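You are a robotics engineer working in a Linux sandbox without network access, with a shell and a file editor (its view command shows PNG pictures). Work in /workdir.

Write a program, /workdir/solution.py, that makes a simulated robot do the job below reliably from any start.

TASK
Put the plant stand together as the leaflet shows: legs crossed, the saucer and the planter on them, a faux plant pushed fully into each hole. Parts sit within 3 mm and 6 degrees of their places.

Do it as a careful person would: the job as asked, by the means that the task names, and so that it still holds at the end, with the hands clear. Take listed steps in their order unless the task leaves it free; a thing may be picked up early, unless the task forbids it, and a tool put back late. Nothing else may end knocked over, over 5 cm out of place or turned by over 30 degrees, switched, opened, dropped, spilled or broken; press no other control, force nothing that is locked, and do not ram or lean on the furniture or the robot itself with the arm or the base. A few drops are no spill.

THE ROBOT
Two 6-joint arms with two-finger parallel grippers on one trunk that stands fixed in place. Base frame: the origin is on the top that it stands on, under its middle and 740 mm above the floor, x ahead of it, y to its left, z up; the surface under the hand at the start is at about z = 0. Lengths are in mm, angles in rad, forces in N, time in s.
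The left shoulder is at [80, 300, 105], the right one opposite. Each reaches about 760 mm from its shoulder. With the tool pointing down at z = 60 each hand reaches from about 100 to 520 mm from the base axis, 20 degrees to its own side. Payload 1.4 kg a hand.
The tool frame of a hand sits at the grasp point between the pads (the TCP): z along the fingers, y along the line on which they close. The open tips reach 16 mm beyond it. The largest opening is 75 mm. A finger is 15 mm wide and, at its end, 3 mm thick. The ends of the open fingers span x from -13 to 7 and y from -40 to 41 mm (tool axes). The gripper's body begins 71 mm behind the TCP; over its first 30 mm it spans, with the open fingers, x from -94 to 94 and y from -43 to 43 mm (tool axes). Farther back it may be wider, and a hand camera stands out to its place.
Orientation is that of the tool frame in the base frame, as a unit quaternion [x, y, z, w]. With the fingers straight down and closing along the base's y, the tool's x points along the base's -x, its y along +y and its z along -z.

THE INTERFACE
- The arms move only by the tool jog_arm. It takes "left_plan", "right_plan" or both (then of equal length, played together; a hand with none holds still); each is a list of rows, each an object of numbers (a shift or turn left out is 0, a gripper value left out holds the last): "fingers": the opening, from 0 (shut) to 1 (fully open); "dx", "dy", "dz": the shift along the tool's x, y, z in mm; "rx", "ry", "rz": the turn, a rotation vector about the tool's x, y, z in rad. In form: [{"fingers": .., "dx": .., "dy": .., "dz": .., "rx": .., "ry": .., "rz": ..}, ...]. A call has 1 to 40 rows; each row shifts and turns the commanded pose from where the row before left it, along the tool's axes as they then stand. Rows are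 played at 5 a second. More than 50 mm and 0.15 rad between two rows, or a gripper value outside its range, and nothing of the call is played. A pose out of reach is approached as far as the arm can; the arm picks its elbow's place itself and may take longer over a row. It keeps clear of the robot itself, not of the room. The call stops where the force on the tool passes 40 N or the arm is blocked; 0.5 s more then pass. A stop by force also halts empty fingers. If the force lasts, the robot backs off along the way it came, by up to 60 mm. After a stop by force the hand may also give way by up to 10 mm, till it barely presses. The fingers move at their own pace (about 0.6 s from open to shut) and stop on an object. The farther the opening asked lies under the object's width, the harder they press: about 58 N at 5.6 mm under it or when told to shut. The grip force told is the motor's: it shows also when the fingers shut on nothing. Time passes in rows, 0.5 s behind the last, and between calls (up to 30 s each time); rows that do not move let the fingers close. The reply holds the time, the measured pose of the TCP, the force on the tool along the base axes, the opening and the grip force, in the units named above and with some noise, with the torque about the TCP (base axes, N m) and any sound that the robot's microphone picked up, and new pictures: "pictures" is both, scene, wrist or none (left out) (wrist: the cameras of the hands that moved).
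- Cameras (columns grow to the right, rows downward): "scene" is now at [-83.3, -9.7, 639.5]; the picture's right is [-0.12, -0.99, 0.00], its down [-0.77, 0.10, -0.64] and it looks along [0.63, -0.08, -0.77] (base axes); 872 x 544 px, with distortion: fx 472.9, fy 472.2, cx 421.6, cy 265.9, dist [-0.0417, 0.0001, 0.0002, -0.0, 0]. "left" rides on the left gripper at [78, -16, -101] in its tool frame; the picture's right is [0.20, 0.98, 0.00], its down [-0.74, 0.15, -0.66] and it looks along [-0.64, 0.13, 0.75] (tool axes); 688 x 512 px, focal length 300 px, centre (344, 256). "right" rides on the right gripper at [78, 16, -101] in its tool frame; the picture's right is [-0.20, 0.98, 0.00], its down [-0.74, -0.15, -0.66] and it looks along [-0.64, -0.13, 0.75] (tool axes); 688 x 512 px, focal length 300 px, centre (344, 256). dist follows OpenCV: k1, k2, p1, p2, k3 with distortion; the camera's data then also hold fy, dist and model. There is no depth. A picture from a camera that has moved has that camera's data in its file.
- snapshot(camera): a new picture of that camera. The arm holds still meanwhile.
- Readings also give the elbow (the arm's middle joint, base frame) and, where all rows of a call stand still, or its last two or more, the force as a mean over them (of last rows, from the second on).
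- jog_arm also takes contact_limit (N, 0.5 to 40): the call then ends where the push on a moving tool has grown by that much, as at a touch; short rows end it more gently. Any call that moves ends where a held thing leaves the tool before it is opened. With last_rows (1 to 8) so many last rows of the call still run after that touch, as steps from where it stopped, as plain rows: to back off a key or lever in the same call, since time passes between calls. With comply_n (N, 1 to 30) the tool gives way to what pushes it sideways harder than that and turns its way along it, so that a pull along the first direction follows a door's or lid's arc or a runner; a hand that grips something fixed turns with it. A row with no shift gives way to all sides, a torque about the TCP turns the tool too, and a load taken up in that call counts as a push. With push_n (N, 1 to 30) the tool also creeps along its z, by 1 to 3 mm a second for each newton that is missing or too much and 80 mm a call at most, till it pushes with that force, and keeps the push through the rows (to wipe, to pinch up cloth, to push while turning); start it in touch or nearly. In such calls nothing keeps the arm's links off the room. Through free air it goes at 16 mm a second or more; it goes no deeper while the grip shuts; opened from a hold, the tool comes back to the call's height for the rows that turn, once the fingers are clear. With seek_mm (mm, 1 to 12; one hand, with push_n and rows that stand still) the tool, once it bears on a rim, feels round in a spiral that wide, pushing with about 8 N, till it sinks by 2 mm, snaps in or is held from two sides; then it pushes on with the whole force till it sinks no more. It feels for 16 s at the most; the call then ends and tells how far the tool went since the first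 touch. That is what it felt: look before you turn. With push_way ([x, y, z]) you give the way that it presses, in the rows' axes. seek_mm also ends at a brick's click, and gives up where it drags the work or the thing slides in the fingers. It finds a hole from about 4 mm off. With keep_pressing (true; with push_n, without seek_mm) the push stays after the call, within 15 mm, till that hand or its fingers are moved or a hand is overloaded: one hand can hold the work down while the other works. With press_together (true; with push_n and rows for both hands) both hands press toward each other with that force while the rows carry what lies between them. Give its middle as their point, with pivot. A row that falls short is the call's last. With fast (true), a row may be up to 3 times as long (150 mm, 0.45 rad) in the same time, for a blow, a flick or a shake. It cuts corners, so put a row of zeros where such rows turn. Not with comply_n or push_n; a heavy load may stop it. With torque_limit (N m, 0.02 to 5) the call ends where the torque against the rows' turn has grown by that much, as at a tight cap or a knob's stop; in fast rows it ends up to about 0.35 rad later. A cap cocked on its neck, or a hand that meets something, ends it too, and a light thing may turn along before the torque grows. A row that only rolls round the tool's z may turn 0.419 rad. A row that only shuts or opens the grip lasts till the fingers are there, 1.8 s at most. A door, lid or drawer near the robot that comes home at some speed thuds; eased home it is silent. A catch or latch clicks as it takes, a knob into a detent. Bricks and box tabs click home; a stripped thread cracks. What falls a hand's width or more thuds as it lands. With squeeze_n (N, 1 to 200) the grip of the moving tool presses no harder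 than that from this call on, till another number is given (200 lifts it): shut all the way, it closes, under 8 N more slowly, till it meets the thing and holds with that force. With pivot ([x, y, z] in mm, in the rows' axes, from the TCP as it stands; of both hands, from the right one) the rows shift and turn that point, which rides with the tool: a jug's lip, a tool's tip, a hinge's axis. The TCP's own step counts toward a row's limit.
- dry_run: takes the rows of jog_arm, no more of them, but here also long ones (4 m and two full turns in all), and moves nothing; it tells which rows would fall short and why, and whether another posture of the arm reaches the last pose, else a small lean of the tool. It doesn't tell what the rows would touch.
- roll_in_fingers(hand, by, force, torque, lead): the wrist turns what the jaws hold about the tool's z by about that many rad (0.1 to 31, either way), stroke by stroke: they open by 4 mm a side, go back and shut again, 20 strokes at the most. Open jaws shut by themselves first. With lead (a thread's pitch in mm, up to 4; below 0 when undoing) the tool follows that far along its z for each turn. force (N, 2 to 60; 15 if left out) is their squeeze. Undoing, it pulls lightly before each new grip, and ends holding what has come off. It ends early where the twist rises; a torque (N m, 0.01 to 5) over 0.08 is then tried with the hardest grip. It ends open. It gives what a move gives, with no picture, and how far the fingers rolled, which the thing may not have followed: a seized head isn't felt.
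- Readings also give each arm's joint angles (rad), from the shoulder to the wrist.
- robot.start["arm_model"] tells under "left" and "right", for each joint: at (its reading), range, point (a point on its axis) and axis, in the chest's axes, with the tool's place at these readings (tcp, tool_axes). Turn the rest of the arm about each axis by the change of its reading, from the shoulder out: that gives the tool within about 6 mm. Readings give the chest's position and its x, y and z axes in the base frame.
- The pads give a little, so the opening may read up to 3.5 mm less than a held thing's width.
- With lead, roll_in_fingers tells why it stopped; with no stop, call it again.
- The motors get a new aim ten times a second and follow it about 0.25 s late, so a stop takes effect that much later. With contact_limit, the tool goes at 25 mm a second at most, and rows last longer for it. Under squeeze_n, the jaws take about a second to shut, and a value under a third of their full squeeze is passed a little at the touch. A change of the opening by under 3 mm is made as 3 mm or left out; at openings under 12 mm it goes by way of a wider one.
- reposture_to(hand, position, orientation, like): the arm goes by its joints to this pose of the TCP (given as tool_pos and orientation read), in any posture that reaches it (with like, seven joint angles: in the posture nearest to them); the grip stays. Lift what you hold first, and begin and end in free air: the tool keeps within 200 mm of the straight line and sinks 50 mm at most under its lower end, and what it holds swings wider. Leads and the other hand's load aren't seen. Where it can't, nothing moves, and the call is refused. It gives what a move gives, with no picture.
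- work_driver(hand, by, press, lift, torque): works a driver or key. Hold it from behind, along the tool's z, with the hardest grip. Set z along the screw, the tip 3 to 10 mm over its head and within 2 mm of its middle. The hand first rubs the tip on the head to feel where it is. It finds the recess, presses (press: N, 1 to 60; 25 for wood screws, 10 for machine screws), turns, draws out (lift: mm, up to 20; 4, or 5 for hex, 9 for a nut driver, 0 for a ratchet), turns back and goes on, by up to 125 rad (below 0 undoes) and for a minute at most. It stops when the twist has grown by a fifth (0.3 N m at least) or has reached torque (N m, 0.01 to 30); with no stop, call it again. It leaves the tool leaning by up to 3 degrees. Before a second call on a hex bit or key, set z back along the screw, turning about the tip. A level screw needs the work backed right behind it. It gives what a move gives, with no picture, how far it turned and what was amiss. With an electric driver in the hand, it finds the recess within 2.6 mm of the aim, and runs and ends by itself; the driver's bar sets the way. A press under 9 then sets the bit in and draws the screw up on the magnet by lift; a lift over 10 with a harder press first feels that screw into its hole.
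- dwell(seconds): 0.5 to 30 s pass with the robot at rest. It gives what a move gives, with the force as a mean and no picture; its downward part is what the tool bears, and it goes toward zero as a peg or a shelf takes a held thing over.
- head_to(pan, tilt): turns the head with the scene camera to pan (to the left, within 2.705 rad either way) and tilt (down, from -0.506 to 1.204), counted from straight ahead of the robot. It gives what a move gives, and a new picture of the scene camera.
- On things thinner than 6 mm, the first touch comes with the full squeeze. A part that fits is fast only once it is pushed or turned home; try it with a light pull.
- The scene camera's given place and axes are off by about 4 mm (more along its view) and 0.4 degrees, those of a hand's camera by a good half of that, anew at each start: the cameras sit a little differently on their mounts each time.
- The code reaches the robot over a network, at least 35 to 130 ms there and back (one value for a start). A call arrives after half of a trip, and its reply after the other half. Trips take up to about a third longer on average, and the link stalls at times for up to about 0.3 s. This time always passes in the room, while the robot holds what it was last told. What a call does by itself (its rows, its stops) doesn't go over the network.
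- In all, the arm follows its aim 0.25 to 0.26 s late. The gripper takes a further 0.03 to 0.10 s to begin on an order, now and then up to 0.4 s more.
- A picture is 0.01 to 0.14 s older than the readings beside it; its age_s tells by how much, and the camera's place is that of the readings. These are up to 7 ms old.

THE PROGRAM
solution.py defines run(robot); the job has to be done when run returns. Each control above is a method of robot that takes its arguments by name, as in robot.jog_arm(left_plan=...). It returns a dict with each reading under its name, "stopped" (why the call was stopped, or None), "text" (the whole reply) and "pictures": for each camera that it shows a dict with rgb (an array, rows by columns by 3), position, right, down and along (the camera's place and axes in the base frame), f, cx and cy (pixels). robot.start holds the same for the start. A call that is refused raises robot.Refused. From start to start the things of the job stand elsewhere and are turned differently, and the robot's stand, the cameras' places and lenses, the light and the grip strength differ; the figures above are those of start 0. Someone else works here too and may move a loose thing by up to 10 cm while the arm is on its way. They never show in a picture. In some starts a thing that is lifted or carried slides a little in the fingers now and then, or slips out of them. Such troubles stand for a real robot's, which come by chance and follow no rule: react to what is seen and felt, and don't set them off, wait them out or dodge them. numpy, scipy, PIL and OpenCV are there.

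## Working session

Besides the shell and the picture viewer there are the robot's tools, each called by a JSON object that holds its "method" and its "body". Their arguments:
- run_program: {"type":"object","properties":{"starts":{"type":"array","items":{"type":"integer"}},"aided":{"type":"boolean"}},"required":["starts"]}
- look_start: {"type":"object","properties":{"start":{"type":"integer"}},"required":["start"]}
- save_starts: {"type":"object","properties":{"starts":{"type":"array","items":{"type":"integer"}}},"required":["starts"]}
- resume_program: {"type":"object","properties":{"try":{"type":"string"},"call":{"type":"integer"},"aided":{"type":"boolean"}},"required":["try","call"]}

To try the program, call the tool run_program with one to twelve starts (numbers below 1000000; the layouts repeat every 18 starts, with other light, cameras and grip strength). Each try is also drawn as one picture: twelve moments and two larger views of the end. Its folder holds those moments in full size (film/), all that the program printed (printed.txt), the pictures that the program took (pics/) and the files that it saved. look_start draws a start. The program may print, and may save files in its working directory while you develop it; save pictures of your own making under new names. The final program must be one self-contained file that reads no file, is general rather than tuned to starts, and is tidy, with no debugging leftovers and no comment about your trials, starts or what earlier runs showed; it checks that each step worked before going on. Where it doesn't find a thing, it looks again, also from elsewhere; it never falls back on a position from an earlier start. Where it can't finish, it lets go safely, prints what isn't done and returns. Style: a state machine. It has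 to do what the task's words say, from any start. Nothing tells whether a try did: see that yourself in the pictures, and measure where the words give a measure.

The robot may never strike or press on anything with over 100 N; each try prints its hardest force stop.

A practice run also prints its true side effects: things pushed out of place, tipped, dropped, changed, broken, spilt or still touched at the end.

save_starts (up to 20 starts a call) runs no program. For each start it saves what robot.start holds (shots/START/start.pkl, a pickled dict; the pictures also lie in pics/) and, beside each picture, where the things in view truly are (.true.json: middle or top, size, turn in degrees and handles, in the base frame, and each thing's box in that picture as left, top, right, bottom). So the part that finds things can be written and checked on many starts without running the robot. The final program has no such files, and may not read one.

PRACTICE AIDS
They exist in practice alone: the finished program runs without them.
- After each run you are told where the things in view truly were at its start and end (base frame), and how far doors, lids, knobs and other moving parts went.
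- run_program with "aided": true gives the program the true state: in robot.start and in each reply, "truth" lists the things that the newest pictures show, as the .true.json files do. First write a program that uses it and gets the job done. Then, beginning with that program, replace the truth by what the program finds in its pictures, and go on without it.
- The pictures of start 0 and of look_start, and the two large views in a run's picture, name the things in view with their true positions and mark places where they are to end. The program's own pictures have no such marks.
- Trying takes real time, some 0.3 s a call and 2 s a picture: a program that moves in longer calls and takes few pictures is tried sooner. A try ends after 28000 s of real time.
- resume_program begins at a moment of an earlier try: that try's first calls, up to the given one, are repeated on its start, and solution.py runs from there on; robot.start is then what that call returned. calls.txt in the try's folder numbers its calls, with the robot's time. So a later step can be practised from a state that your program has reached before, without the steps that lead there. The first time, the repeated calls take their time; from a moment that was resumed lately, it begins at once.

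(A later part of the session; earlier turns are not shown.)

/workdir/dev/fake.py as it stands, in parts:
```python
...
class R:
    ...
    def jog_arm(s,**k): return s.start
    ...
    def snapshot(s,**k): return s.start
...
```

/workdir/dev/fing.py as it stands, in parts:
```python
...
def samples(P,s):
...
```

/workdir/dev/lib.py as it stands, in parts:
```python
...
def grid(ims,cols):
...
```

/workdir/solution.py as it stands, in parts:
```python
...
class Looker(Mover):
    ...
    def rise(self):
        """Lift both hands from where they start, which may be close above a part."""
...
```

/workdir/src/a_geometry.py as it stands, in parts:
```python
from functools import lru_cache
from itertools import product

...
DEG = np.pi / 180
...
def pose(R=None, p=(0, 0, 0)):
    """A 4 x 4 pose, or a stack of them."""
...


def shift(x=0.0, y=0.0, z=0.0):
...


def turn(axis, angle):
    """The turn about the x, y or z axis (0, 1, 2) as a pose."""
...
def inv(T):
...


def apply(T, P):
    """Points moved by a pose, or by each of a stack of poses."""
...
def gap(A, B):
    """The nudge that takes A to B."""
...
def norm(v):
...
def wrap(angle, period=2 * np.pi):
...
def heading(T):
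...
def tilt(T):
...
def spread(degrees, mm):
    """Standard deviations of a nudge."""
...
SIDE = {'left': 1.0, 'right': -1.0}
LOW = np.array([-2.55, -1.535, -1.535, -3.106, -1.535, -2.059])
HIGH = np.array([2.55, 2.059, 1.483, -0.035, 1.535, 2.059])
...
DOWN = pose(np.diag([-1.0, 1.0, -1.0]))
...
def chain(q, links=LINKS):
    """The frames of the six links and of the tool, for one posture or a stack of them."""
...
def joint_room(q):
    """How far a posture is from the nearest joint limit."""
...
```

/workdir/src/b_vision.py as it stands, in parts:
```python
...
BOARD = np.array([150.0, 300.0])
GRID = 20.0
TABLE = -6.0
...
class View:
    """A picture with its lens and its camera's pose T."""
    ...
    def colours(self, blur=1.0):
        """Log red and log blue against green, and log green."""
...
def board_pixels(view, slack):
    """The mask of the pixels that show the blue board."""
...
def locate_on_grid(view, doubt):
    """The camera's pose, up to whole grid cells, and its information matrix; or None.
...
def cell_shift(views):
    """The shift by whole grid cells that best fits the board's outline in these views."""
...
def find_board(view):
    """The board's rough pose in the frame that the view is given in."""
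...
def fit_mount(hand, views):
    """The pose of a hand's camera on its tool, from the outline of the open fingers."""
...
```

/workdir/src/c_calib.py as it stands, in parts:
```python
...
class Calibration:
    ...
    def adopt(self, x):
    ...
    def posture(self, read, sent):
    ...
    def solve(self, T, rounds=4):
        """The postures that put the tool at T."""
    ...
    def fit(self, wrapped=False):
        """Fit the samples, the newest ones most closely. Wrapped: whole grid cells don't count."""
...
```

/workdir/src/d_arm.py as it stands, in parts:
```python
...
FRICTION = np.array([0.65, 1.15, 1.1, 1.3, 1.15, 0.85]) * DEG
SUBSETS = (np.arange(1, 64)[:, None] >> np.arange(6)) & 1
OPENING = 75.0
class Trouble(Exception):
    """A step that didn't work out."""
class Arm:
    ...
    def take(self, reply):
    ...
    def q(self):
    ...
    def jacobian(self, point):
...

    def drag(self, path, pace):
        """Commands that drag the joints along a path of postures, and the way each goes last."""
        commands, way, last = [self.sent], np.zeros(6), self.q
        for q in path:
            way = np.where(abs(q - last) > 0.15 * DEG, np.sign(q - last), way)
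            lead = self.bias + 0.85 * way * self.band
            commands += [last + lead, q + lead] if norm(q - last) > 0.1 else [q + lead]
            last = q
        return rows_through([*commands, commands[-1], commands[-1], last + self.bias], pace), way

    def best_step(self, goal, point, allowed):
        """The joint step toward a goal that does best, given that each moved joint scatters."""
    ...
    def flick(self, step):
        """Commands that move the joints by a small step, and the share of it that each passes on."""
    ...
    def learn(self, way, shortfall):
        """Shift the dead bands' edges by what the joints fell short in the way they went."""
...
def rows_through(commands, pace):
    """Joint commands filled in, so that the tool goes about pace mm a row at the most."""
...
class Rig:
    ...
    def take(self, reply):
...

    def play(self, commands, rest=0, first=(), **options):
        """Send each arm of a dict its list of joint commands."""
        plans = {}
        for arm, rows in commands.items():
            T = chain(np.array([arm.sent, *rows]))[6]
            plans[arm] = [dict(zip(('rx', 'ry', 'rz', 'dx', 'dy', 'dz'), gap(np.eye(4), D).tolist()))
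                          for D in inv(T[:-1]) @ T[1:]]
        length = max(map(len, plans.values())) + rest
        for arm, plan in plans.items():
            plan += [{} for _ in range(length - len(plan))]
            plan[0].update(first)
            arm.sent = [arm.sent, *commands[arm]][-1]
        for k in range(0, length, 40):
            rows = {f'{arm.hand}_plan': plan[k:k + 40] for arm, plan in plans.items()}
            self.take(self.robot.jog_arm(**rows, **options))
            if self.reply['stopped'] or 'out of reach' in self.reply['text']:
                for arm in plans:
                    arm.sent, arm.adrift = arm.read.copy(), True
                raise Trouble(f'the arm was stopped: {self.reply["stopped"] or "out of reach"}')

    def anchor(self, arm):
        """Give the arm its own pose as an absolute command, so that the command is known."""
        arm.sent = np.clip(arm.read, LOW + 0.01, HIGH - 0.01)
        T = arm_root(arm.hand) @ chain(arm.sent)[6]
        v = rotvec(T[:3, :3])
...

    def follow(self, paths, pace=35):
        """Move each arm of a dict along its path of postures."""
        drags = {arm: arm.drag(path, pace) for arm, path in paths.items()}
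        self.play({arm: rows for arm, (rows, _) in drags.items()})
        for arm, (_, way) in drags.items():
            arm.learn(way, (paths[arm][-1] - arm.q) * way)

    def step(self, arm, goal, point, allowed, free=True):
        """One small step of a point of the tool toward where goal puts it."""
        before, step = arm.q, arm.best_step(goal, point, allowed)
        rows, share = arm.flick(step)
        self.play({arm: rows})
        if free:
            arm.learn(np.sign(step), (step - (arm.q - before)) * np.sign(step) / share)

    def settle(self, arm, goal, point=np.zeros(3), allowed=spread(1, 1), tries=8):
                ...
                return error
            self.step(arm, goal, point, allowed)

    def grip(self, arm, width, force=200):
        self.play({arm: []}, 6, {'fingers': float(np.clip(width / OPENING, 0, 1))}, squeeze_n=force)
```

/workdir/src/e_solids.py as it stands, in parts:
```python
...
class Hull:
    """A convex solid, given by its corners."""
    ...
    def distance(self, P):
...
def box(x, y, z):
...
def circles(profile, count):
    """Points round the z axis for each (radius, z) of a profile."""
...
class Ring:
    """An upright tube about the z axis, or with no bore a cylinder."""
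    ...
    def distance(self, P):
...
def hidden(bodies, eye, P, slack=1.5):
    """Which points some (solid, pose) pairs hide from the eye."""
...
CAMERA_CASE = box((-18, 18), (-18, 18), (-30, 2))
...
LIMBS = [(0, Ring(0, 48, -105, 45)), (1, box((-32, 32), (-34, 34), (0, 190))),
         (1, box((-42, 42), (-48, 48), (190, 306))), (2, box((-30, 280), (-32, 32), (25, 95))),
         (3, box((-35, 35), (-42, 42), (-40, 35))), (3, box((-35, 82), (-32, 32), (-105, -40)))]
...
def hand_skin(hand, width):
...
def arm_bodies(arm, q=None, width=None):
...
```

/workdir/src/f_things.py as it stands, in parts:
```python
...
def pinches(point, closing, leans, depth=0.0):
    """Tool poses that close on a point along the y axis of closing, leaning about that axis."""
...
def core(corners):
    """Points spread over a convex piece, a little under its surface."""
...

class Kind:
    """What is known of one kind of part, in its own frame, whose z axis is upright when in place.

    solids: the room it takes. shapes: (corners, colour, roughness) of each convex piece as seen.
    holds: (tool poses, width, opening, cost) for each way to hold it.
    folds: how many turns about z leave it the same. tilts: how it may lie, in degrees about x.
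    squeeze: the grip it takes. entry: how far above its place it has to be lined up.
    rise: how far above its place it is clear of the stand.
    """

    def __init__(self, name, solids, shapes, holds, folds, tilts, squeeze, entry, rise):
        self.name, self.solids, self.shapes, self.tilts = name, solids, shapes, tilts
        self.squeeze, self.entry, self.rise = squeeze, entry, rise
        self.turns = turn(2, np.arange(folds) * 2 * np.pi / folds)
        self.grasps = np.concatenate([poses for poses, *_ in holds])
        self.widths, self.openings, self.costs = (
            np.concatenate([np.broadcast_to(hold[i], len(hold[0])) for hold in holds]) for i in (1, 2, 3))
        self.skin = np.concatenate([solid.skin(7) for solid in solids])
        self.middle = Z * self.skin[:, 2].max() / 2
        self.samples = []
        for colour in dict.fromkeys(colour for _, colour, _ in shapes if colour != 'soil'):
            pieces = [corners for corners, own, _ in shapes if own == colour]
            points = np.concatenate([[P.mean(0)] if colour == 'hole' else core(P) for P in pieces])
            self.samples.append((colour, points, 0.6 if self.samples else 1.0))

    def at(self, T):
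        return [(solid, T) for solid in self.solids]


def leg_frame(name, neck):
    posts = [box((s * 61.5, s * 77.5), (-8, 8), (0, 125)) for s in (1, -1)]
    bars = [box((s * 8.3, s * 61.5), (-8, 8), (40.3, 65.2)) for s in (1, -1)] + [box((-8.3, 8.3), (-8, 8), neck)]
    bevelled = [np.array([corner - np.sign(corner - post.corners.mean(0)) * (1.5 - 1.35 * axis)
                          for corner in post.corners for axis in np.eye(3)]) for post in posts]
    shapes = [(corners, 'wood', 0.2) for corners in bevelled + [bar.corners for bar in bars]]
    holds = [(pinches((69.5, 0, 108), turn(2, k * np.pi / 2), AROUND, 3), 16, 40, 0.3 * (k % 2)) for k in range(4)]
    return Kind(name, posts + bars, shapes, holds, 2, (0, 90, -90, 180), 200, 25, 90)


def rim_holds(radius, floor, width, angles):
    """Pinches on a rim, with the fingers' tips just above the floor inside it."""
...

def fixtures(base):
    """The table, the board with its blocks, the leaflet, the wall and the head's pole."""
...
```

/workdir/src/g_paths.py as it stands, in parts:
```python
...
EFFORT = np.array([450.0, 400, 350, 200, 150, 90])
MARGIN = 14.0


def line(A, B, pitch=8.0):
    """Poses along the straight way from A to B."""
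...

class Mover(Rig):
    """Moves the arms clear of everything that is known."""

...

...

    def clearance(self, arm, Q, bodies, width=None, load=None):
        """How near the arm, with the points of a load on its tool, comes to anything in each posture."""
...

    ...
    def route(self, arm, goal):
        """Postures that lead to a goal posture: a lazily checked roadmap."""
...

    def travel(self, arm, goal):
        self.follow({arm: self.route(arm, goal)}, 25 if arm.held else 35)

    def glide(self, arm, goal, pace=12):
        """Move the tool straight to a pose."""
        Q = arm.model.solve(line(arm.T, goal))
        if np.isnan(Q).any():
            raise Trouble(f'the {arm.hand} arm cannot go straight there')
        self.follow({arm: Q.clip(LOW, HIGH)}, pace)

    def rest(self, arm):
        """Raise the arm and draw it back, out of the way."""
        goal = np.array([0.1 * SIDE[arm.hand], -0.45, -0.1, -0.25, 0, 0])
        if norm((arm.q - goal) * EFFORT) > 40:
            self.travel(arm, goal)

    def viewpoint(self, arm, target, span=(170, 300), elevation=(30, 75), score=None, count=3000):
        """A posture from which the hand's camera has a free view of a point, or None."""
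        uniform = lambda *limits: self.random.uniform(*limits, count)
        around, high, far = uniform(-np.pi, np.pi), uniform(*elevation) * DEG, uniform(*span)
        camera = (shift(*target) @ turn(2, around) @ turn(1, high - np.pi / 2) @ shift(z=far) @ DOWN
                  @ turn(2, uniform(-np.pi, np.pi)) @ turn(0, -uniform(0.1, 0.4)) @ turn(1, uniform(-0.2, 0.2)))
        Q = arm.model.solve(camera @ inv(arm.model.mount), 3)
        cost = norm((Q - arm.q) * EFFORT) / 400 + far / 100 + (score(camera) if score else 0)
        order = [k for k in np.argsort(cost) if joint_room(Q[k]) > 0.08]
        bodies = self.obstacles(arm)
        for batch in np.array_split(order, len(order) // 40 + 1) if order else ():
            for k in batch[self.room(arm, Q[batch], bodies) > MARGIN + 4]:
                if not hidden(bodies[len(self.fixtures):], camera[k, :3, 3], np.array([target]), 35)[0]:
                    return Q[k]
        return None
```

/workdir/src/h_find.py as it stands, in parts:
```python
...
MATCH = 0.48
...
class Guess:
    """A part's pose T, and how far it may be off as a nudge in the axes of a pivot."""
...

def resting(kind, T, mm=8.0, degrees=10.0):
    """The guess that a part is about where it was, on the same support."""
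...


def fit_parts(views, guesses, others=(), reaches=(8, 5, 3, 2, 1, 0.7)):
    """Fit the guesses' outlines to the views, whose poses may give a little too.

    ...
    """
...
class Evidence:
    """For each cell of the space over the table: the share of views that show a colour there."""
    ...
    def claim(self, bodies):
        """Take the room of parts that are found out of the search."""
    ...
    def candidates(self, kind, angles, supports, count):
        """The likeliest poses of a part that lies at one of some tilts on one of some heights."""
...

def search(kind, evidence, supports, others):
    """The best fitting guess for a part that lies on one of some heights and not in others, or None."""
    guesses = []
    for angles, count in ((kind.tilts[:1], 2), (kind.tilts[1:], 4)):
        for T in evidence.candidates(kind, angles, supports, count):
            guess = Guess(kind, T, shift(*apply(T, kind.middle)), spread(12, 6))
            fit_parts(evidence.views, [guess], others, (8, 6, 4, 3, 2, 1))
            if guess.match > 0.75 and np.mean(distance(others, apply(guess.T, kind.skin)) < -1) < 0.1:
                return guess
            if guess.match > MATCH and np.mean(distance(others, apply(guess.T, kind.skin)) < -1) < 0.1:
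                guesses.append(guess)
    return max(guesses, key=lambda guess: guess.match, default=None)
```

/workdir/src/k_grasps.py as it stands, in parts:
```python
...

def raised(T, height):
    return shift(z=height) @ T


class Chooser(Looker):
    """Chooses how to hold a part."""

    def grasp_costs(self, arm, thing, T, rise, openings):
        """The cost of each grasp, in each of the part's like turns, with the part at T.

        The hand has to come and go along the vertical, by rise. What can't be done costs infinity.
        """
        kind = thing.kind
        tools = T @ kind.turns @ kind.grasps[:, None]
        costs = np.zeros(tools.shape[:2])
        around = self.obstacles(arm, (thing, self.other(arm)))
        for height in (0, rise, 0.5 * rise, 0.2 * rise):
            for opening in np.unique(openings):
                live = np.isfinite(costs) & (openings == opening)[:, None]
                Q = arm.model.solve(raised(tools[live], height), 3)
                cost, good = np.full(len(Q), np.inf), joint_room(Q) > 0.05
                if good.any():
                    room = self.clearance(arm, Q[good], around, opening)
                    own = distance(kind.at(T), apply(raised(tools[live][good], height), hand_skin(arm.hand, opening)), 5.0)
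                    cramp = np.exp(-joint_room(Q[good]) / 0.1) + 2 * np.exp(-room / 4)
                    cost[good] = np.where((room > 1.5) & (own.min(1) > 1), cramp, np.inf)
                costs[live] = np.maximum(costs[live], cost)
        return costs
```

```bash
cd /workdir/dev; python - <<'EOF'
p='../src/h_find.py'; s=open(p).read()
old=s[s.index("def search(kind, evidence, supports, others):"):]
new='''def search(kind, evidence, supports, others):
    """The best fitting guess for a part that lies on one of some heights and not in others, or None."""
    guesses = []
    for angles, count in ((kind.tilts[:1], 2), (kind.tilts[1:], 4)):
        for T in evidence.candidates(kind, angles, supports, count):
            for reaches in ((8, 6, 4, 3), (4, 3, 2, 1)):
                guess = Guess(kind, T, shift(*apply(T, kind.middle)), spread(12, 6))
                fit_parts(evidence.views, [guess], others, reaches)
                T = guess.T
            if guess.match > MATCH and np.mean(distance(others, apply(T, kind.skin)) < 2) < 0.45:
                guesses.append(guess)
                if guess.match > 0.8:
                    return guess
    return max(guesses, key=lambda guess: guess.match, default=None)
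'''
s=s.replace(old,new)
old=s[s.index("def resting(kind, T"):s.index("def fit_parts(")]
s=s.replace(old,'')
open(p,'w').write(s)

p='../src/f_things.py'; s=open(p).read()
old=s[s.index("class Kind:"):s.index("def fixtures(base):")]
new='''class Kind:
    """What is known of one kind of part, in its own frame, whose z axis is upright when in place.

    solids: the room it takes. shapes: (corners, colour, roughness) of each convex piece as seen.
    holds: (tool poses, width, opening, cost) for each way to hold it.
    folds: how many turns about z leave it the same. tilts: how it may lie, in degrees about x.
    entry: how far above its place it has to be lined up. rise: where it is clear of the stand.
    joint: the point that meets the part below. pushes: the forces to seat it with, in turn.
    """

    def __init__(self, name, solids, shapes, holds, folds, tilts, entry, rise, joint=0, pushes=(), squeeze=200):
        self.name, self.solids, self.shapes, self.tilts = name, solids, shapes, tilts
        self.entry, self.rise, self.joint, self.pushes, self.squeeze = entry, rise, joint * Z, pushes, squeeze
        self.turns = turn(2, np.arange(folds) * 2 * np.pi / folds)
        self.grasps = np.concatenate([poses for poses, *_ in holds])
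        self.widths, self.openings, self.costs = (
            np.concatenate([np.broadcast_to(hold[i], len(hold[0])) for hold in holds]) for i in (1, 2, 3))
        self.releases = np.maximum(self.widths + 12, 22)
        self.by_stem = self.widths == STEM_WIDTH
        self.skin = np.concatenate([solid.skin(7) for solid in solids])
        self.middle = Z * self.skin[:, 2].max() / 2
        self.samples = []
        for colour in dict.fromkeys(colour for _, colour, _ in shapes if colour != 'soil'):
            pieces = [corners for corners, own, _ in shapes if own == colour]
            points = np.concatenate([[P.mean(0)] if colour == 'hole' else core(P) for P in pieces])
            self.samples.append((colour, points, 0.6 if self.samples else 1.0))

    def at(self, T):
        return [(solid, T) for solid in self.solids]

    def nearest(self, T, other):
        """Of the poses that look like T, the one that is turned most like another."""
        like = T @ self.turns
        return like[np.argmax((like[:, :3, :3] * other[:3, :3]).sum((1, 2)))]


def leg_frame(name, neck, pushes):
    posts = [box((s * 61.5, s * 77.5), (-8, 8), (0, 125)) for s in (1, -1)]
    bars = [box((s * 8.3, s * 61.5), (-8, 8), (40.3, 65.2)) for s in (1, -1)] + [box((-8.3, 8.3), (-8, 8), neck)]
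    bevelled = [np.array([corner - np.sign(corner - post.corners.mean(0)) * (1.5 - 1.35 * axis)
                          for corner in post.corners for axis in np.eye(3)]) for post in posts]
    shapes = [(corners, 'wood', 0.2) for corners in bevelled + [bar.corners for bar in bars]]
    holds = [(pinches((69.5, 0, 108), turn(2, k * np.pi / 2), AROUND, 3), 16, 40, 0.3 * (k % 2)) for k in range(4)]
    return Kind(name, posts + bars, shapes, holds, 2, (0, 90, -90, 180), 25, 90, 46, pushes)


def rim_holds(radius, floor, width, angles):
    """Pinches on a rim, with the fingers' tips just above the floor inside it."""
    return [(turn(2, a * DEG) @ pinches((radius, 0, floor + 2 + 6.5 * np.sin(abs(lean) * DEG)),
                                        turn(2, side * np.pi / 2), [lean], 15.4), width, 22, abs(lean) / 100)
            for a in angles for side in (1, -1) for lean in range(-20, 51, 10)]


def plant(name, bulk, head, roughness, tilts, holds):
    stalk = [Ring(0, 3, 0, 22), Ring(0, 5.9, 22, 32)]
    shapes = [(circles(head, 36), name, roughness), (circles([(2.4, 0), (3, 1), (3, 22)], 24), 'stem', 0.15),
              (stalk[1].corners, 'stem', 0.3)]
    leans = np.arange(-40, 41, 10)
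    by_stem = (pinches((0, 0, 24), shift(), 180 + leans, 12), STEM_WIDTH, 34, abs(leans) / 60)
    return Kind(name, stalk + [Hull(circles(bulk, 16))], shapes, holds + [by_stem], 36, tilts, 22, 45,
                pushes=(12, 20, 28), squeeze=20)


AROUND = np.arange(-170, 181, 10)
STEM_WIDTH = 9
HOLES = circles([(27.5, 68.7)], 3)
CACTUS_BODY = [(9, 32), (13, 36), (14.9, 42), (14.9, 80), (14.2, 85), (12, 91), (7, 95.7)]

NOTCHED = leg_frame('notched leg frame', (40.3, 52.5), ())
CROSSING = leg_frame('crossing leg frame', (53, 65.2), (3, 6))
SAUCER = Kind('saucer', [Ring(0, 60, 0, 3.5), Ring(56.7, 60, 0, 16)],
              [(circles([(58, 0), (60, 3), (60, 15.2), (59, 16)], 72), 'gold', 0.2)],
              rim_holds(58.3, 3.5, 4, [0]), 72, (0,), 60, 75)
PLANTER = Kind('planter', [Ring(0, 54, 0, 68.7), Ring(50.5, 55, 40, 82)],
               [(circles([(52.6, 0), (54.9, 66), (54.9, 81), (54.3, 82)], 72), 'white', 0.3)]
               + [(hole + circles([(6.6, 0)], 24), 'hole', 0.1) for hole in HOLES]
               + [(circles([(50.5, 82)], 72), 'soil', 0.3)],
               rim_holds(52.7, 68.7, 4, range(0, 120, 10)), 3, (0, 90), 12.5, 72)
CACTUS = plant('cactus', CACTUS_BODY, CACTUS_BODY, 0.5, (90,),
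               [(pinches((0, 0, z), shift(), AROUND[abs(AROUND) < 140], 8), 29, 48, abs(AROUND[abs(AROUND) < 140]) / 60)
                for z in (60, 78)])
SUCCULENT = plant('succulent', [(6, 31), (21, 36), (17, 46), (10, 54), (4, 57)],
                  [(6, 33), (18.5, 38), (16.8, 46), (9, 54), (4, 56)], 1.8, (0, 70, 100, 125, 150, 170),
                  [(pinches((0, 0, 39), shift(), AROUND[abs(AROUND) < 80], 4), 42, 62, abs(AROUND[abs(AROUND) < 80]) / 60)])


class Thing:
    """A part and its pose T: in the world, in the tool frame of the arm that holds it, or None if lost."""

    def __init__(self, kind, hole=None):
        self.kind, self.hole = kind, hole
        self.T = self.last_rest = None
        self.done, self.tries = False, 0


'''
s=s.replace(old,new)
open(p,'w').write(s)

p='../src/d_arm.py'; s=open(p).read()
s=s.replace('''    def follow(self, paths, pace=35):
        """Move each arm of a dict along its path of postures."""
        drags = {arm: arm.drag(path, pace) for arm, path in paths.items()}
        self.play({arm: rows for arm, (rows, _) in drags.items()})
        for arm, (_, way) in drags.items():
            arm.learn(way, (paths[arm][-1] - arm.q) * way)

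    def step(self, arm, goal, point, allowed, free=True):
        """One small step of a point of the tool toward where goal puts it."""
        before, step = arm.q, arm.best_step(goal, point, allowed)
        rows, share = arm.flick(step)
        self.play({arm: rows})
        if free:
            arm.learn(np.sign(step), (step - (arm.q - before)) * np.sign(step) / share)
''','''    def follow(self, arm, path, pace, free=True):
        """Move along a path of postures. free: nothing is touched, so the arm can learn from it."""
        rows, way = arm.drag(path, pace)
        self.play(arm, rows)
        if free:
            arm.learn(way, (path[-1] - arm.q) * way)

    def swing(self, arm, point, rise, free=True):
        """Raise or lower a point of the tool by the shoulder alone: friction keeps the rest as it is."""
        self.follow(arm, [arm.swung(arm.q, point, rise)], 6, free)

    def press(self, arm, point, force):
        """Press down with a point of the tool, and slacken again."""
        for share in (0.5, 1, 1, 0):
            torque = arm.jacobian(point)[5] * -force * share
            self.play(arm, rows_through([arm.sent, arm.q + arm.bias + torque / STIFFNESS], 10), 1)
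''')
s=s.replace('''            self.step(arm, goal, point, allowed)
''','''            before, step = arm.q, arm.best_step(goal, point, allowed)
            rows, share = arm.flick(step)
            self.play(arm, rows)
            arm.learn(np.sign(step), (step - (arm.q - before)) * np.sign(step) / share)
''')
old=s[s.index("    def play(self, commands"):s.index("    def anchor(self, arm):")]
s=s.replace(old,'''    def play(self, arm, commands, rest=0, first=(), **options):
        """Send an arm a list of joint commands, then some rows of rest."""
        T = chain(np.array([arm.sent, *commands]))[6]
        plan = [dict(zip(('rx', 'ry', 'rz', 'dx', 'dy', 'dz'), gap(np.eye(4), D).tolist())) for D in inv(T[:-1]) @ T[1:]]
        plan += [{} for _ in range(rest)]
        plan[0].update(first)
        for k in range(0, len(plan), 40):
            arm.adrift = True
            self.take(self.robot.jog_arm(**{f'{arm.hand}_plan': plan[k:k + 40]}, **options))
            if self.reply['stopped'] or 'out of reach' in self.reply['text']:
                arm.sent = arm.read.copy()
                raise Trouble(f'the {arm.hand} arm was stopped: {self.reply["stopped"] or "out of reach"}')
        arm.sent = [arm.sent, *commands][-1]

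''')
s=s.replace("            arm.adrift = True\n            self.take(self.robot.jog_arm(","            self.take(self.robot.jog_arm(")
s=s.replace("                arm.sent = arm.read.copy()\n                raise","                arm.sent, arm.adrift = arm.read.copy(), True\n                raise")
s=s.replace("self.play({arm: []}, 6, {'fingers'","self.play(arm, [], 8, {'fingers'")
s=s.replace("SUBSETS = ","STIFFNESS = np.array([80e3, 80e3, 80e3, 10e3, 10e3, 10e3])\nSUBSETS = ")
s=s.replace('''    def drag(self, path, pace):''','''    def swung(self, q, point, rise):
        """A posture with its shoulder turned so far that a point of the tool rises by so much."""
        Q = q + np.outer(np.linspace(0.4, -0.4, 17), np.eye(6)[1])
        heights = apply(self.model.tool(Q), [point])[:, 0, 2]
        return np.r_[q[0], np.interp(heights[8] + rise, heights, Q[:, 1]), q[2:]]

    def drag(self, path, pace):''')
open(p,'w').write(s)

p='../src/g_paths.py'; s=open(p).read()
old=s[s.index("class Mover(Rig):"):s.index("    def clearance(self")]
s=s.replace(old,'''def raised(T, height):
    return shift(z=height) @ T


class Mover(Rig):
    """Moves the arms clear of everything that is known."""

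    def __init__(self, robot, base, reply):
        super().__init__(robot, base, reply)
        self.fixtures = fixtures(base)
        self.things = [Thing(NOTCHED), Thing(CROSSING), Thing(SAUCER), Thing(PLANTER),
                       Thing(SUCCULENT, 1), Thing(SUCCULENT, 2), Thing(CACTUS, 0)]
        self.random = np.random.default_rng(0)

    def other(self, arm):
        return self.arms[arm is self.arms[0]]

    def holder(self, thing):
        return next((arm for arm in self.arms if arm.held is thing), None)

    def where(self, thing):
        arm = self.holder(thing)
        return arm.T @ thing.T if arm else thing.T

    def lost(self):
        return [thing for thing in self.things if thing.T is None]

    def parts(self, ignore=(), layout=()):
        """The solids of the things: where they are, or where a dict has them instead."""
        return [body for thing in self.things if thing not in ignore and thing.T is not None
                for body in thing.kind.at(layout[thing] if thing in layout else self.where(thing))]

    def obstacles(self, arm, ignore=(), layout=()):
        """All that an arm must keep clear of. While a thing is lost, that is all the room it might take."""
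        return (GROUND + self.fixtures + [(LIMBS[0][1], arm.model.root)] + [UNKNOWN] * bool(self.lost())
                + self.parts((arm.held, *ignore), layout)
                + ([] if self.other(arm) in ignore else arm_bodies(self.other(arm))))

''')
old=s[s.index("    def travel(self, arm, goal):"):]
s=s.replace(old,'''    def travel(self, arm, goal):
        if np.isnan(goal).any():
            raise Trouble(f'the {arm.hand} arm does not reach there')
        self.follow(arm, self.route(arm, goal), 25 if arm.held else 35)

    def glide(self, arm, goal, pace=12, free=True):
        """Move the tool straight to a pose."""
        Q = arm.model.solve(line(arm.T, goal))
        if joint_room(Q).min() < -0.03:
            raise Trouble(f'the {arm.hand} arm cannot go straight there')
        self.follow(arm, Q.clip(LOW, HIGH), pace, free)

    def lift(self, arm, height):
        """Raise the tool: straight up as far as the joints allow, then by the shoulder."""
        Q = arm.model.solve(line(arm.T, raised(arm.T, height)))
        Q = np.r_[[arm.q], Q[np.minimum.accumulate(joint_room(Q)) > 0.02]]
        left = arm.T[2, 3] + height - arm.model.tool(Q[-1])[2, 3]
        self.follow(arm, [*Q, arm.swung(Q[-1], np.zeros(3), left)], 12, not arm.adrift)

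    def rest(self, arm):
        """Raise the arm and draw it back, out of the way."""
        goal = np.array([0.1 * SIDE[arm.hand], -0.45, -0.1, -0.25, 0, 0])
        if norm((arm.q - goal) * EFFORT) > 40:
            self.travel(arm, goal)

    def viewpoint(self, arm, points, span, elevation, score, subject=None, avoid=()):
        """Go where the hand's camera sees some points of a subject well. Tells whether there is such a place."""
        uniform = lambda *limits: self.random.uniform(*limits, 4000)
        around, high, far = uniform(-np.pi, np.pi), uniform(*elevation) * DEG, uniform(*span)
        camera = (shift(*points.mean(0)) @ turn(2, around) @ turn(1, high - np.pi / 2) @ shift(z=far) @ DOWN
                  @ turn(2, uniform(-np.pi, np.pi)) @ turn(0, -uniform(0.1, 0.4)) @ turn(1, uniform(-0.2, 0.2)))
        Q = arm.model.solve(camera @ inv(arm.model.mount), 3)
        cost = norm((Q - arm.q) * EFFORT) / 400 + far / 100 + score(camera)
        order, free = np.argsort(cost), []
        order = order[joint_room(Q[order]) > 0.08]
        bodies = self.obstacles(arm) + list(avoid)
        while len(order) and len(free) < 20:
            batch, order = order[:40], order[40:]
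            free += list(batch[self.room(arm, Q[batch], bodies) > MARGIN + 8])
        screens = self.fixtures + self.parts([subject]) + arm_bodies(self.other(arm))
        for k in free:
            fingers = [body for body in arm_bodies(arm, Q[k]) if body[0] is not CAMERA_CASE]
            cost[k] += 8 * hidden(screens + fingers, camera[k, :3, 3], points).mean()
        if free:
            self.travel(arm, Q[min(free, key=cost.item)])
        return bool(free)
''')
s=s.replace("MARGIN = 14.0\n","MARGIN = 14.0\nUNKNOWN = (box((-330, 200), (-500, 420), (-50, 150)), shift())\n")
open(p,'w').write(s)

p='../src/f_things.py'; s=open(p).read()
old=s[s.index("def fixtures(base):"):]
s=s.replace(old,'''GROUND = [(box((-900, 900), (-1200, 1200), (-300, TABLE)), shift()), (box((-150, 150), (-300, 300), (-100, 0)), shift())]


def fixtures(base):
    """The blocks on the board, the leaflet, the wall and the head's pole."""
    leaflet = Hull([(x, y, z) for y in (-30, 520) for x, z in ((164, TABLE), (352, 270), (380, 270), (380, TABLE))])
    board = [box((-101, -75), (-301, -99), (-50, 25)), leaflet]
    board += [box((x - 12, x + 12), (-217, -183), (-50, 11)) for x in (-9.5, 129.5)]
    robot = [box((-500, 1200), (-900, -555), (-100, 900)), Ring(0, 30, -50, 700), Ring(0, 55, -50, 30)]
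    return [(solid, shift()) for solid in board] + [(solid, base @ shift(10)) for solid in robot]


''')
open(p,'w').write(s)
EOF
cat > ../src/j_eyes.py <<'EOF'
# ---------------------------------------------------------------- looking

# Spots on and beside the board that each hand looks at to see everything.
SIGHTS = {'left': [(70, 230), (-90, 210), (0, 100), (0, 0), (90, 20), (-80, 40), (20, -110), (40, 170)],
          'right': [(60, -200), (-130, -290), (-150, -170), (-80, -60), (0, 0), (100, -60), (-20, -240), (-110, -220)]}


def place_board(picture):
    """The robot's base in the board's frame, from a picture of the scene camera."""
    view = View('scene', picture)
    given = view.T
    view.T = inv(find_board(view)) @ given
    found = locate_on_grid(view, spread([0.4, 0.4, 1.5], [10, 10, 4]))
    if found:
        view.T = found[0]
        view.T[:2, 3] += cell_shift([view])
    return view.T @ inv(given)


class Looker(Mover):
    """Takes pictures, tells from where, and keeps track of the things in them."""

    def __init__(self, robot, base, reply):
        super().__init__(robot, base, reply)
        self.blues = {camera: [] for camera in (*SIDE, 'scene')}

    def shoot(self, arms, scene):
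        """Views from some hands, and from the head, posed as the robot's model has it."""
        pictures = {}
        if arms:
            self.take(self.robot.jog_arm(**{f'{arm.hand}_plan': [{}] for arm in arms}, pictures='wrist'))
            pictures.update(self.reply['pictures'])
        if scene:
            pictures.update(self.robot.snapshot(camera='scene')['pictures'])
        views = [View(name, pictures[name]) for name in [arm.hand for arm in arms] + ['scene'] * scene]
        for view, arm in zip(views, [*arms, None]):
            view.T = arm.T @ arm.model.mount if arm else self.base @ view.T
            view.robot = [body for other in self.arms for body in arm_bodies(other)
                          if other is not arm or body[0] is not CAMERA_CASE]
        return views

    def develop(self, views):
        """Give views their tints, which count from the board's colour as each camera sees it."""
        for view in views:
            view.tints, view.smooth = view.colours(0.8), cv2.GaussianBlur(view.rgb.astype(np.float32), (0, 0), 0.6)
            board, blues = board_pixels(view, 5), self.blues[view.camera]
            if board.sum() > 1000 and len(blues) < 8:
                blues.append(np.median(view.tints[board], 0)[:2])
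        for view in views:
            view.tints -= np.r_[np.median(self.blues[view.camera], 0), np.percentile(view.tints[::4, ::4, 2], 75)]
        return views

    def look(self, arms, scene=True):
        """Views posed by the board's grid. Each one also refines its arm's calibration."""
        views = self.shoot(arms, scene)
        for view, arm in zip(views, [*arms, None]):
            found = locate_on_grid(view, spread(1, 4) if arm else spread(0.6, 5))
            if found and arm:
                arm.model.samples.append((arm.read, arm.sent, *found))
                arm.model.fit()
                view.T = arm.T @ arm.model.mount
            elif found:
                view.T = found[0]
            view.doubt = spread(0.1, 0.7) if found else spread(0.4, 3)
        return self.develop(views)

    def tour(self, arm, spots, span=(250, 400)):
        """Bring the hand's camera to look at spots, each from another side, and yield at each."""
        before = []
        unlike = lambda T: sum(1.5 * np.exp(-((T[:, :3, :3] - R)**2).sum((1, 2))) for R in before)
        for spot in spots:
            if self.viewpoint(arm, np.r_[spot, 15.0] + circles([(30, 0)], 5), span, (35, 80), unlike):
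                before.append((arm.T @ arm.model.mount)[:3, :3])
                yield

    def calibrate(self, arm):
        """Look at the board from many postures and learn the arm from that. Returns the views."""
        model = arm.model
        shots = [(*self.shoot([arm], False), arm.read, arm.sent) for _ in self.tour(arm, SIGHTS[arm.hand])]
        model.mount = fit_mount(arm.hand, [view for view, *_ in shots])
        camera = lambda read, sent: model.tool(model.posture(read, sent)) @ model.mount
        located, model.samples = [], []
        for view, read, sent in shots:
            view.T = camera(read, sent)
            found = locate_on_grid(view, spread(5, 20))
            if found:
                model.samples.append((read, sent, *found))
                located.append(view)
        if len(located) < 4:
            raise Trouble(f'the {arm.hand} hand does not see the board')
        model.fit(wrapped=True)
        for view, (read, sent, T, _) in zip(located, model.samples):
            T[:2, 3] += GRID * np.round((camera(read, sent) - T)[:2, 3] / GRID)
            view.T = T
        cells = cell_shift(located)
        for view in located:
            view.T[:2, 3] += cells
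        model.adopt(model.x + np.r_[0, 0, 0, cells, np.zeros(49)])
        model.fit()
        for view, read, sent in shots:
            view.T, view.doubt = (view.T, spread(0.05, 0.3)) if view in located else (camera(read, sent), spread(0.4, 3))
            view.robot = [body for body in arm_bodies(arm, model.posture(read, sent)) if body[0] is not CAMERA_CASE]
            view.robot += arm_bodies(self.other(arm))
        return self.develop([view for view, *_ in shots])

    def expect(self, thing, camera):
        """The guess that a thing is about where it was, for views that are led by a camera."""
        T, arm = self.where(thing), self.holder(thing)
        if arm:
            return Guess(thing.kind, T, arm.T, spread([4, 6, 4], [3, 1, 3] if arm.hand == camera else 4))
        doubt = (spread([0.7, 0.7, 2], [2, 2, 0.7]) if thing.done else spread(3, 4) if norm(T[:2, 3]) < 45
                 else spread([0.4, 0.4, 10], [8, 8, 0.7]) if tilt(T) < 5 * DEG else spread([4, 4, 10], [8, 8, 2]))
        return Guess(thing.kind, T, shift(*apply(T, thing.kind.middle)), doubt)

    def widen(self, guess, thing, views):
        """Try again for a thing that has slid or turned further than was expected."""
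        others, best = self.fixtures + self.parts([thing]), guess
        for angle in (0, -15, 15, -30, 30, -50, 50, -70, 70) if self.holder(thing) else (0,):
            T = guess.pivot @ turn(1, angle * DEG) @ guess.local
            for reaches in ((20, 14, 10, 7), (7, 5, 3, 2, 1, 0.7)):
                again = Guess(thing.kind, T, guess.pivot, 2 * guess.doubt)
                fit_parts(views, [again], others, reaches)
                T = again.T
            best = max(best, again, key=lambda each: each.match)
            if best.match > MATCH + 0.15:
                break
        return best

    def update(self, views, needed=()):
        """Put the things' poses right by some views. A loose or needed thing that isn't there is lost."""
        known = [thing for thing in self.things if thing.T is not None]
        guesses = [self.expect(thing, views[0].camera) for thing in known]
        fit_parts(views, guesses, self.fixtures)
        for thing, guess in zip(known, guesses):
            arm, plain = self.holder(thing), guess.visible > 40 and not thing.done
            if guess.match < MATCH and (thing in needed or plain and guess.match < 0.2):
                guess = self.widen(guess, thing, views)
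            thing.match = guess.match
            if guess.match > 0.8 * MATCH:
                thing.T = inv(arm.T) @ guess.T if arm else guess.T
            elif not arm and (thing in needed or plain and guess.match < 0.2):
                thing.T, thing.last_rest, thing.done = None, thing.T, False

    def observe(self, arms, *needed):
        """Look with some hands and the head, and measure the things from the first hand."""
        views = self.look(arms)
        views[0].doubt = spread(0.001, 0.001)
        self.update(views, needed)
        for thing in self.things:
            if thing.T is None or thing in needed and thing.match < 0.8 * MATCH:
                raise Trouble(f'the {thing.kind.name} is not where it was')

    def locate(self, views):
        """Search some views for the things that are lost: on the table, or else on the stand."""
        evidence = Evidence(views, self.fixtures + self.parts())
        evidence.claim(self.parts())
        for supports in ([TABLE / 2], [66, 125, 138]):
            for thing in self.lost():
                guess = search(thing.kind, evidence, supports, self.fixtures + self.parts())
                if guess:
                    thing.T = guess.T
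                    evidence.claim(thing.kind.at(thing.T))
EOF
cat > ../src/k_plans.py <<'EOF'
# ---------------------------------------------------------------- plans

HOVER = 55.0
SAUCER_HEIGHT, PLANTER_HEIGHT, STEM_LENGTH = 65.2, 69.2, 22.0
PASSING, PARKING = 4.0, 8.0


class Planner(Looker):
    """Works out where the parts belong, and with which hand and hold they can get there."""

    def places(self):
        """Each thing's place, given where those under it have come to be."""
        notched, crossing, saucer, planter, *plants = self.things
        joint = lambda thing, planned: apply(thing.T, thing.kind.joint)[:2] if thing.done else planned
        axes = turn(2, wrap(heading(notched.T) + np.pi / 2, np.pi) if notched.done else 0)
        first = joint(notched, np.zeros(2))
        middle = (first + joint(crossing, first)) / 2
        places = {notched: turn(2, np.pi / 2), crossing: shift(*first) @ axes,
                  saucer: shift(*middle, SAUCER_HEIGHT) @ axes,
                  planter: shift(*(middle + joint(saucer, middle)) / 2, PLANTER_HEIGHT) @ axes}
        pot = PLANTER.nearest(planter.T, axes) if planter.done else places[planter]
        places.update({plant: pot @ shift(*HOLES[plant.hole] - STEM_LENGTH * Z) for plant in plants})
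        return places

    def misfit(self, thing):
        """How far a thing is from its place: on the level and in height in mm, and in degrees."""
        kind, T, place = thing.kind, self.where(thing), self.places()[thing]
        offset = apply(T, kind.joint) - apply(place, kind.joint)
        error = gap(kind.nearest(place, T), T)[:3]
        return np.array([norm(offset[:2]), abs(offset[2]), norm(error[:2] if len(kind.turns) > 3 else error) / DEG])

    def engaged(self, thing):
        """Whether a thing has gone in where it belongs, even if not all the way."""
        return (self.misfit(thing) < [6, min(thing.kind.entry - 5, 18), 12]).all()

    def judge(self):
        """Take back what was counted as done but is far from it. The first frame only has to stand."""
        notched, crossing = self.things[:2]
        if not crossing.done:
            notched.done = not self.holder(notched) and (self.misfit(notched) < [30, 4, 15]).all() and tilt(notched.T) < 4 * DEG
        for k, thing in enumerate(self.things[1:], 1):
            below = self.things[:min(k, 3)]
            thing.done &= all(part.done for part in below) and self.engaged(thing)

    def costs(self, arm, kind, T, grasps, openings, rise, bodies):
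        """The cost of each grasp, in each of the part's like turns, with the part at T.

        The hand has to come and go along the vertical, by rise. What can't be done costs infinity.
        """
        tools = T @ kind.turns @ grasps[:, None]
        costs = np.where(tools[..., 2, 2] < 0.3, 0, np.inf)
        for height, opening in product((0, rise, 0.5 * rise, 0.2 * rise), np.unique(openings)):
            live = np.isfinite(costs) & (openings == opening)[:, None]
            poses, skin = raised(tools[live], height), hand_skin(arm.hand, opening)
            Q = arm.model.solve(poses, 3)
            cost, good = np.full(len(Q), np.inf), joint_room(Q) > 0.05
            good[good] = (poses[good, 2] @ np.c_[skin, np.ones(len(skin))].T).min(1) > TABLE
            if good.any():
                room = self.clearance(arm, Q[good], bodies, opening)
                own = distance(kind.at(T), apply(poses[good], skin), 5.0).min(1)
                cramp = np.exp(-joint_room(Q[good]) / 0.1) + 2 * np.exp(-room / 4) + np.exp(-own / 2)
                cost[good] = np.where((room > 1.5) & (own > 1), cramp, np.inf)
            costs[live] = np.maximum(costs[live], cost)
        return costs

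    def picks(self, thing, T, layout=(), useful=True):
        """For each arm the costs of taking a thing at T."""
        kind, costs = thing.kind, {}
        for arm in self.arms:
            bodies = self.obstacles(arm, (thing, self.other(arm)), layout)
            costs[arm] = self.costs(arm, kind, T, kind.grasps, kind.openings, HOVER, bodies)
        return costs

    def puts(self, thing, T, layout=()):
        """For each arm the cost of setting a thing down at T with each grasp."""
        kind, costs = thing.kind, {}
        for arm in self.arms:
            bodies = self.obstacles(arm, (thing, self.other(arm)), layout)
            costs[arm] = self.costs(arm, kind, T, kind.grasps, kind.releases, kind.rise, bodies).min(1) + kind.costs
        return costs

    def best_pick(self, kind, T, picks, puts):
        """The cheapest way to begin: (cost, arm, grasp number, turn number).

        A part goes to its place directly, by way of the other hand, or is first set down elsewhere.
        """
        options, steep = [], 3 * (1 + (T @ kind.turns @ kind.grasps[:, None])[..., 2, 2])
        for arm in self.arms:
            passed = np.where(kind.by_stem, PASSING + kind.costs + puts[self.other(arm)].min(), np.inf)
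            parked = PARKING + steep + 3 * kind.by_stem[:, None] + min(costs.min() for costs in puts.values())
            total = picks[arm] + np.minimum(np.minimum(puts[arm], passed)[:, None], parked)
            options.append((total.min(), arm, *np.unravel_index(total.argmin(), total.shape)))
        return min(options, key=lambda option: option[0])

    def share_holes(self, pair):
        """Give the succulents their holes and their order so that the first is not in the second's way."""
        picks = {thing: self.picks(thing, thing.T) for thing in pair}
        holes, options = {thing.hole: self.places()[thing] for thing in pair}, []
        for a, b in permutations(holes):
            puts = self.puts(pair[0], holes[a]), self.puts(pair[1], holes[b], {pair[0]: holes[a]})
            for order in permutations(pair):
                cost = sum(self.best_pick(SUCCULENT, thing.T, picks[thing], put)[0] for thing, put in zip(order, puts))
                options.append((cost, order, (a, b)))
        _, order, numbers = min(options, key=lambda option: option[0])
        for thing, number in zip(order, numbers):
            thing.hole = number
        return order[0]

    def outlook(self, thing, T, puts):
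        """The cost of bringing a thing from T to its place once all before it are in theirs."""
        layout = self.ahead(thing)
        others = [body for other in layout for body in other.kind.at(layout[other])]
        if distance(others, apply(T, thing.kind.skin)).min() < 8:
            return np.inf
        return self.best_pick(thing.kind, T, self.picks(thing, T, layout), puts)[0]

    def ahead(self, thing):
        """The places of the things that go in before a thing."""
        places = self.places()
        return {other: places[other] for other in self.things[:self.things.index(thing)]}

    def in_the_way(self, thing):
        """Whether a loose thing near the stand's place has to be moved before the stand grows."""
        if self.engaged(thing) or norm(apply(thing.T, thing.kind.skin)[:, :2]).min() > 130:
            return False
        layout = self.ahead(thing)
        return self.outlook(thing, thing.T, self.puts(thing, self.places()[thing], layout)) > PARKING

    def aim(self, arm, goal, rise, layout=()):
        """The cost and the tool pose for setting what an arm holds down at a goal."""
        thing, kind = arm.held, arm.held.kind
        bodies = self.obstacles(arm, (self.other(arm),), layout)
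        costs = self.costs(arm, kind, goal, inv(thing.T)[None], kind.releases[[thing.hold]], rise, bodies)[0]
        tools = goal @ kind.turns @ inv(thing.T)
        costs += np.nan_to_num(norm((arm.model.solve(tools) - arm.q) * EFFORT)) / 600
        return costs.min(), tools[costs.argmin()]

    def parking(self, arm):
        """A tool pose that sets the held thing down on a free spot from which it goes on well, or None."""
        thing, kind = arm.held, arm.held.kind
        layout, options = self.ahead(thing), []
        puts = self.puts(thing, self.places()[thing], layout)
        taken = self.fixtures + self.parts([thing]) + self.parts([thing], layout)
        lying = pose(thing.last_rest[:3, :3]) @ shift(*-kind.middle)
        lying = raised(lying, -apply(lying, kind.skin)[:, 2].min())
        for _ in range(400):
            T = shift(*self.random.uniform(30 - BOARD, BOARD - 30)) @ turn(2, self.random.uniform(-np.pi, np.pi)) @ lying
            P = apply(T, kind.skin)
            if (abs(P[:, :2]) < BOARD - 10).all() and norm(P[:, :2]).min() > 110 and distance(taken, P).min() > 22:
                cost, tool = self.aim(arm, T, HOVER)
                if np.isfinite(cost):
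                    options.append((cost + min(self.outlook(thing, T, puts), 30), tool))
            if len(options) > 25 or len(options) > 8 and min(cost for cost, _ in options) < PASSING:
                break
        return min(options, key=lambda option: option[0], default=(0, None))[1]

    def meeting(self, giver):
        """A posture in which to hold a plant out to the other hand, with the grasp and turn for that hand."""
        thing, kind, taker = giver.held, giver.held.kind, self.other(giver)
        puts = self.puts(thing, self.places()[thing])[taker]
        holds = np.flatnonzero(np.isfinite(puts))
        uniform = lambda *limits: self.random.uniform(*limits, 3000)
        T = (self.base @ shift(uniform(160, 420), uniform(-200, 200), uniform(110, 280))
             @ turn(2, SIDE[taker.hand] * uniform(0.6, 2.5)) @ turn(1, uniform(0.4, 1.5)) @ turn(2, uniform(-np.pi, np.pi)))
        Q = giver.model.solve(T @ inv(thing.T), 3)
        cost = norm((Q - giver.q) * EFFORT) / 600 + T[:, 2, 3] / 150 + 3 * np.exp(-joint_room(Q) / 0.2)
        order = np.argsort(cost)[:150]
        order = order[joint_room(Q[order]) > 0.1]
        order = order[self.room(giver, Q[order], self.obstacles(giver, (taker,))) > MARGIN + 8]
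        best = (np.inf,)
        for k in order[:40] if len(holds) else ():
            bodies = self.obstacles(taker, (thing, giver)) + arm_bodies(giver, Q[k])
            total = self.costs(taker, kind, T[k], kind.grasps[holds], kind.openings[holds], HOVER, bodies)
            total += puts[holds, None] + cost[k]
            if total.min() < best[0]:
                hold, spin = np.unravel_index(total.argmin(), total.shape)
                best = total.min(), Q[k], holds[hold], spin
        if np.isinf(best[0]):
            raise Trouble(f'there is no way to hand the {kind.name} over')
        return best[1:]
EOF
rm ../src/k_grasps.py; sed -i 's/from itertools import product/from itertools import permutations, product/' ../src/a_geometry.py
sed -i 's/        self.done, self.tries = False, 0/        self.done, self.tries, self.match, self.hold = False, 0, 0.0, 0/' ../src/f_things.py
cat dev/fake.py fake.py 2>/dev/null
```

```text
import pickle,sys,importlib.util
class R:
    def __init__(s,n): s.start=pickle.load(open(f'/workdir/shots/{n}/start.pkl','rb'))
    def jog_arm(s,**k): return s.start
    def head_to(s,**k): return s.start
    def dwell(s,**k): return s.start
    def reposture_to(s,**k): return s.start
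    def snapshot(s,**k): return s.start
sys.path.insert(0,'/workdir'); import solution,os
os.chdir('/tmp'); solution.run(R(int(sys.argv[1])))
```

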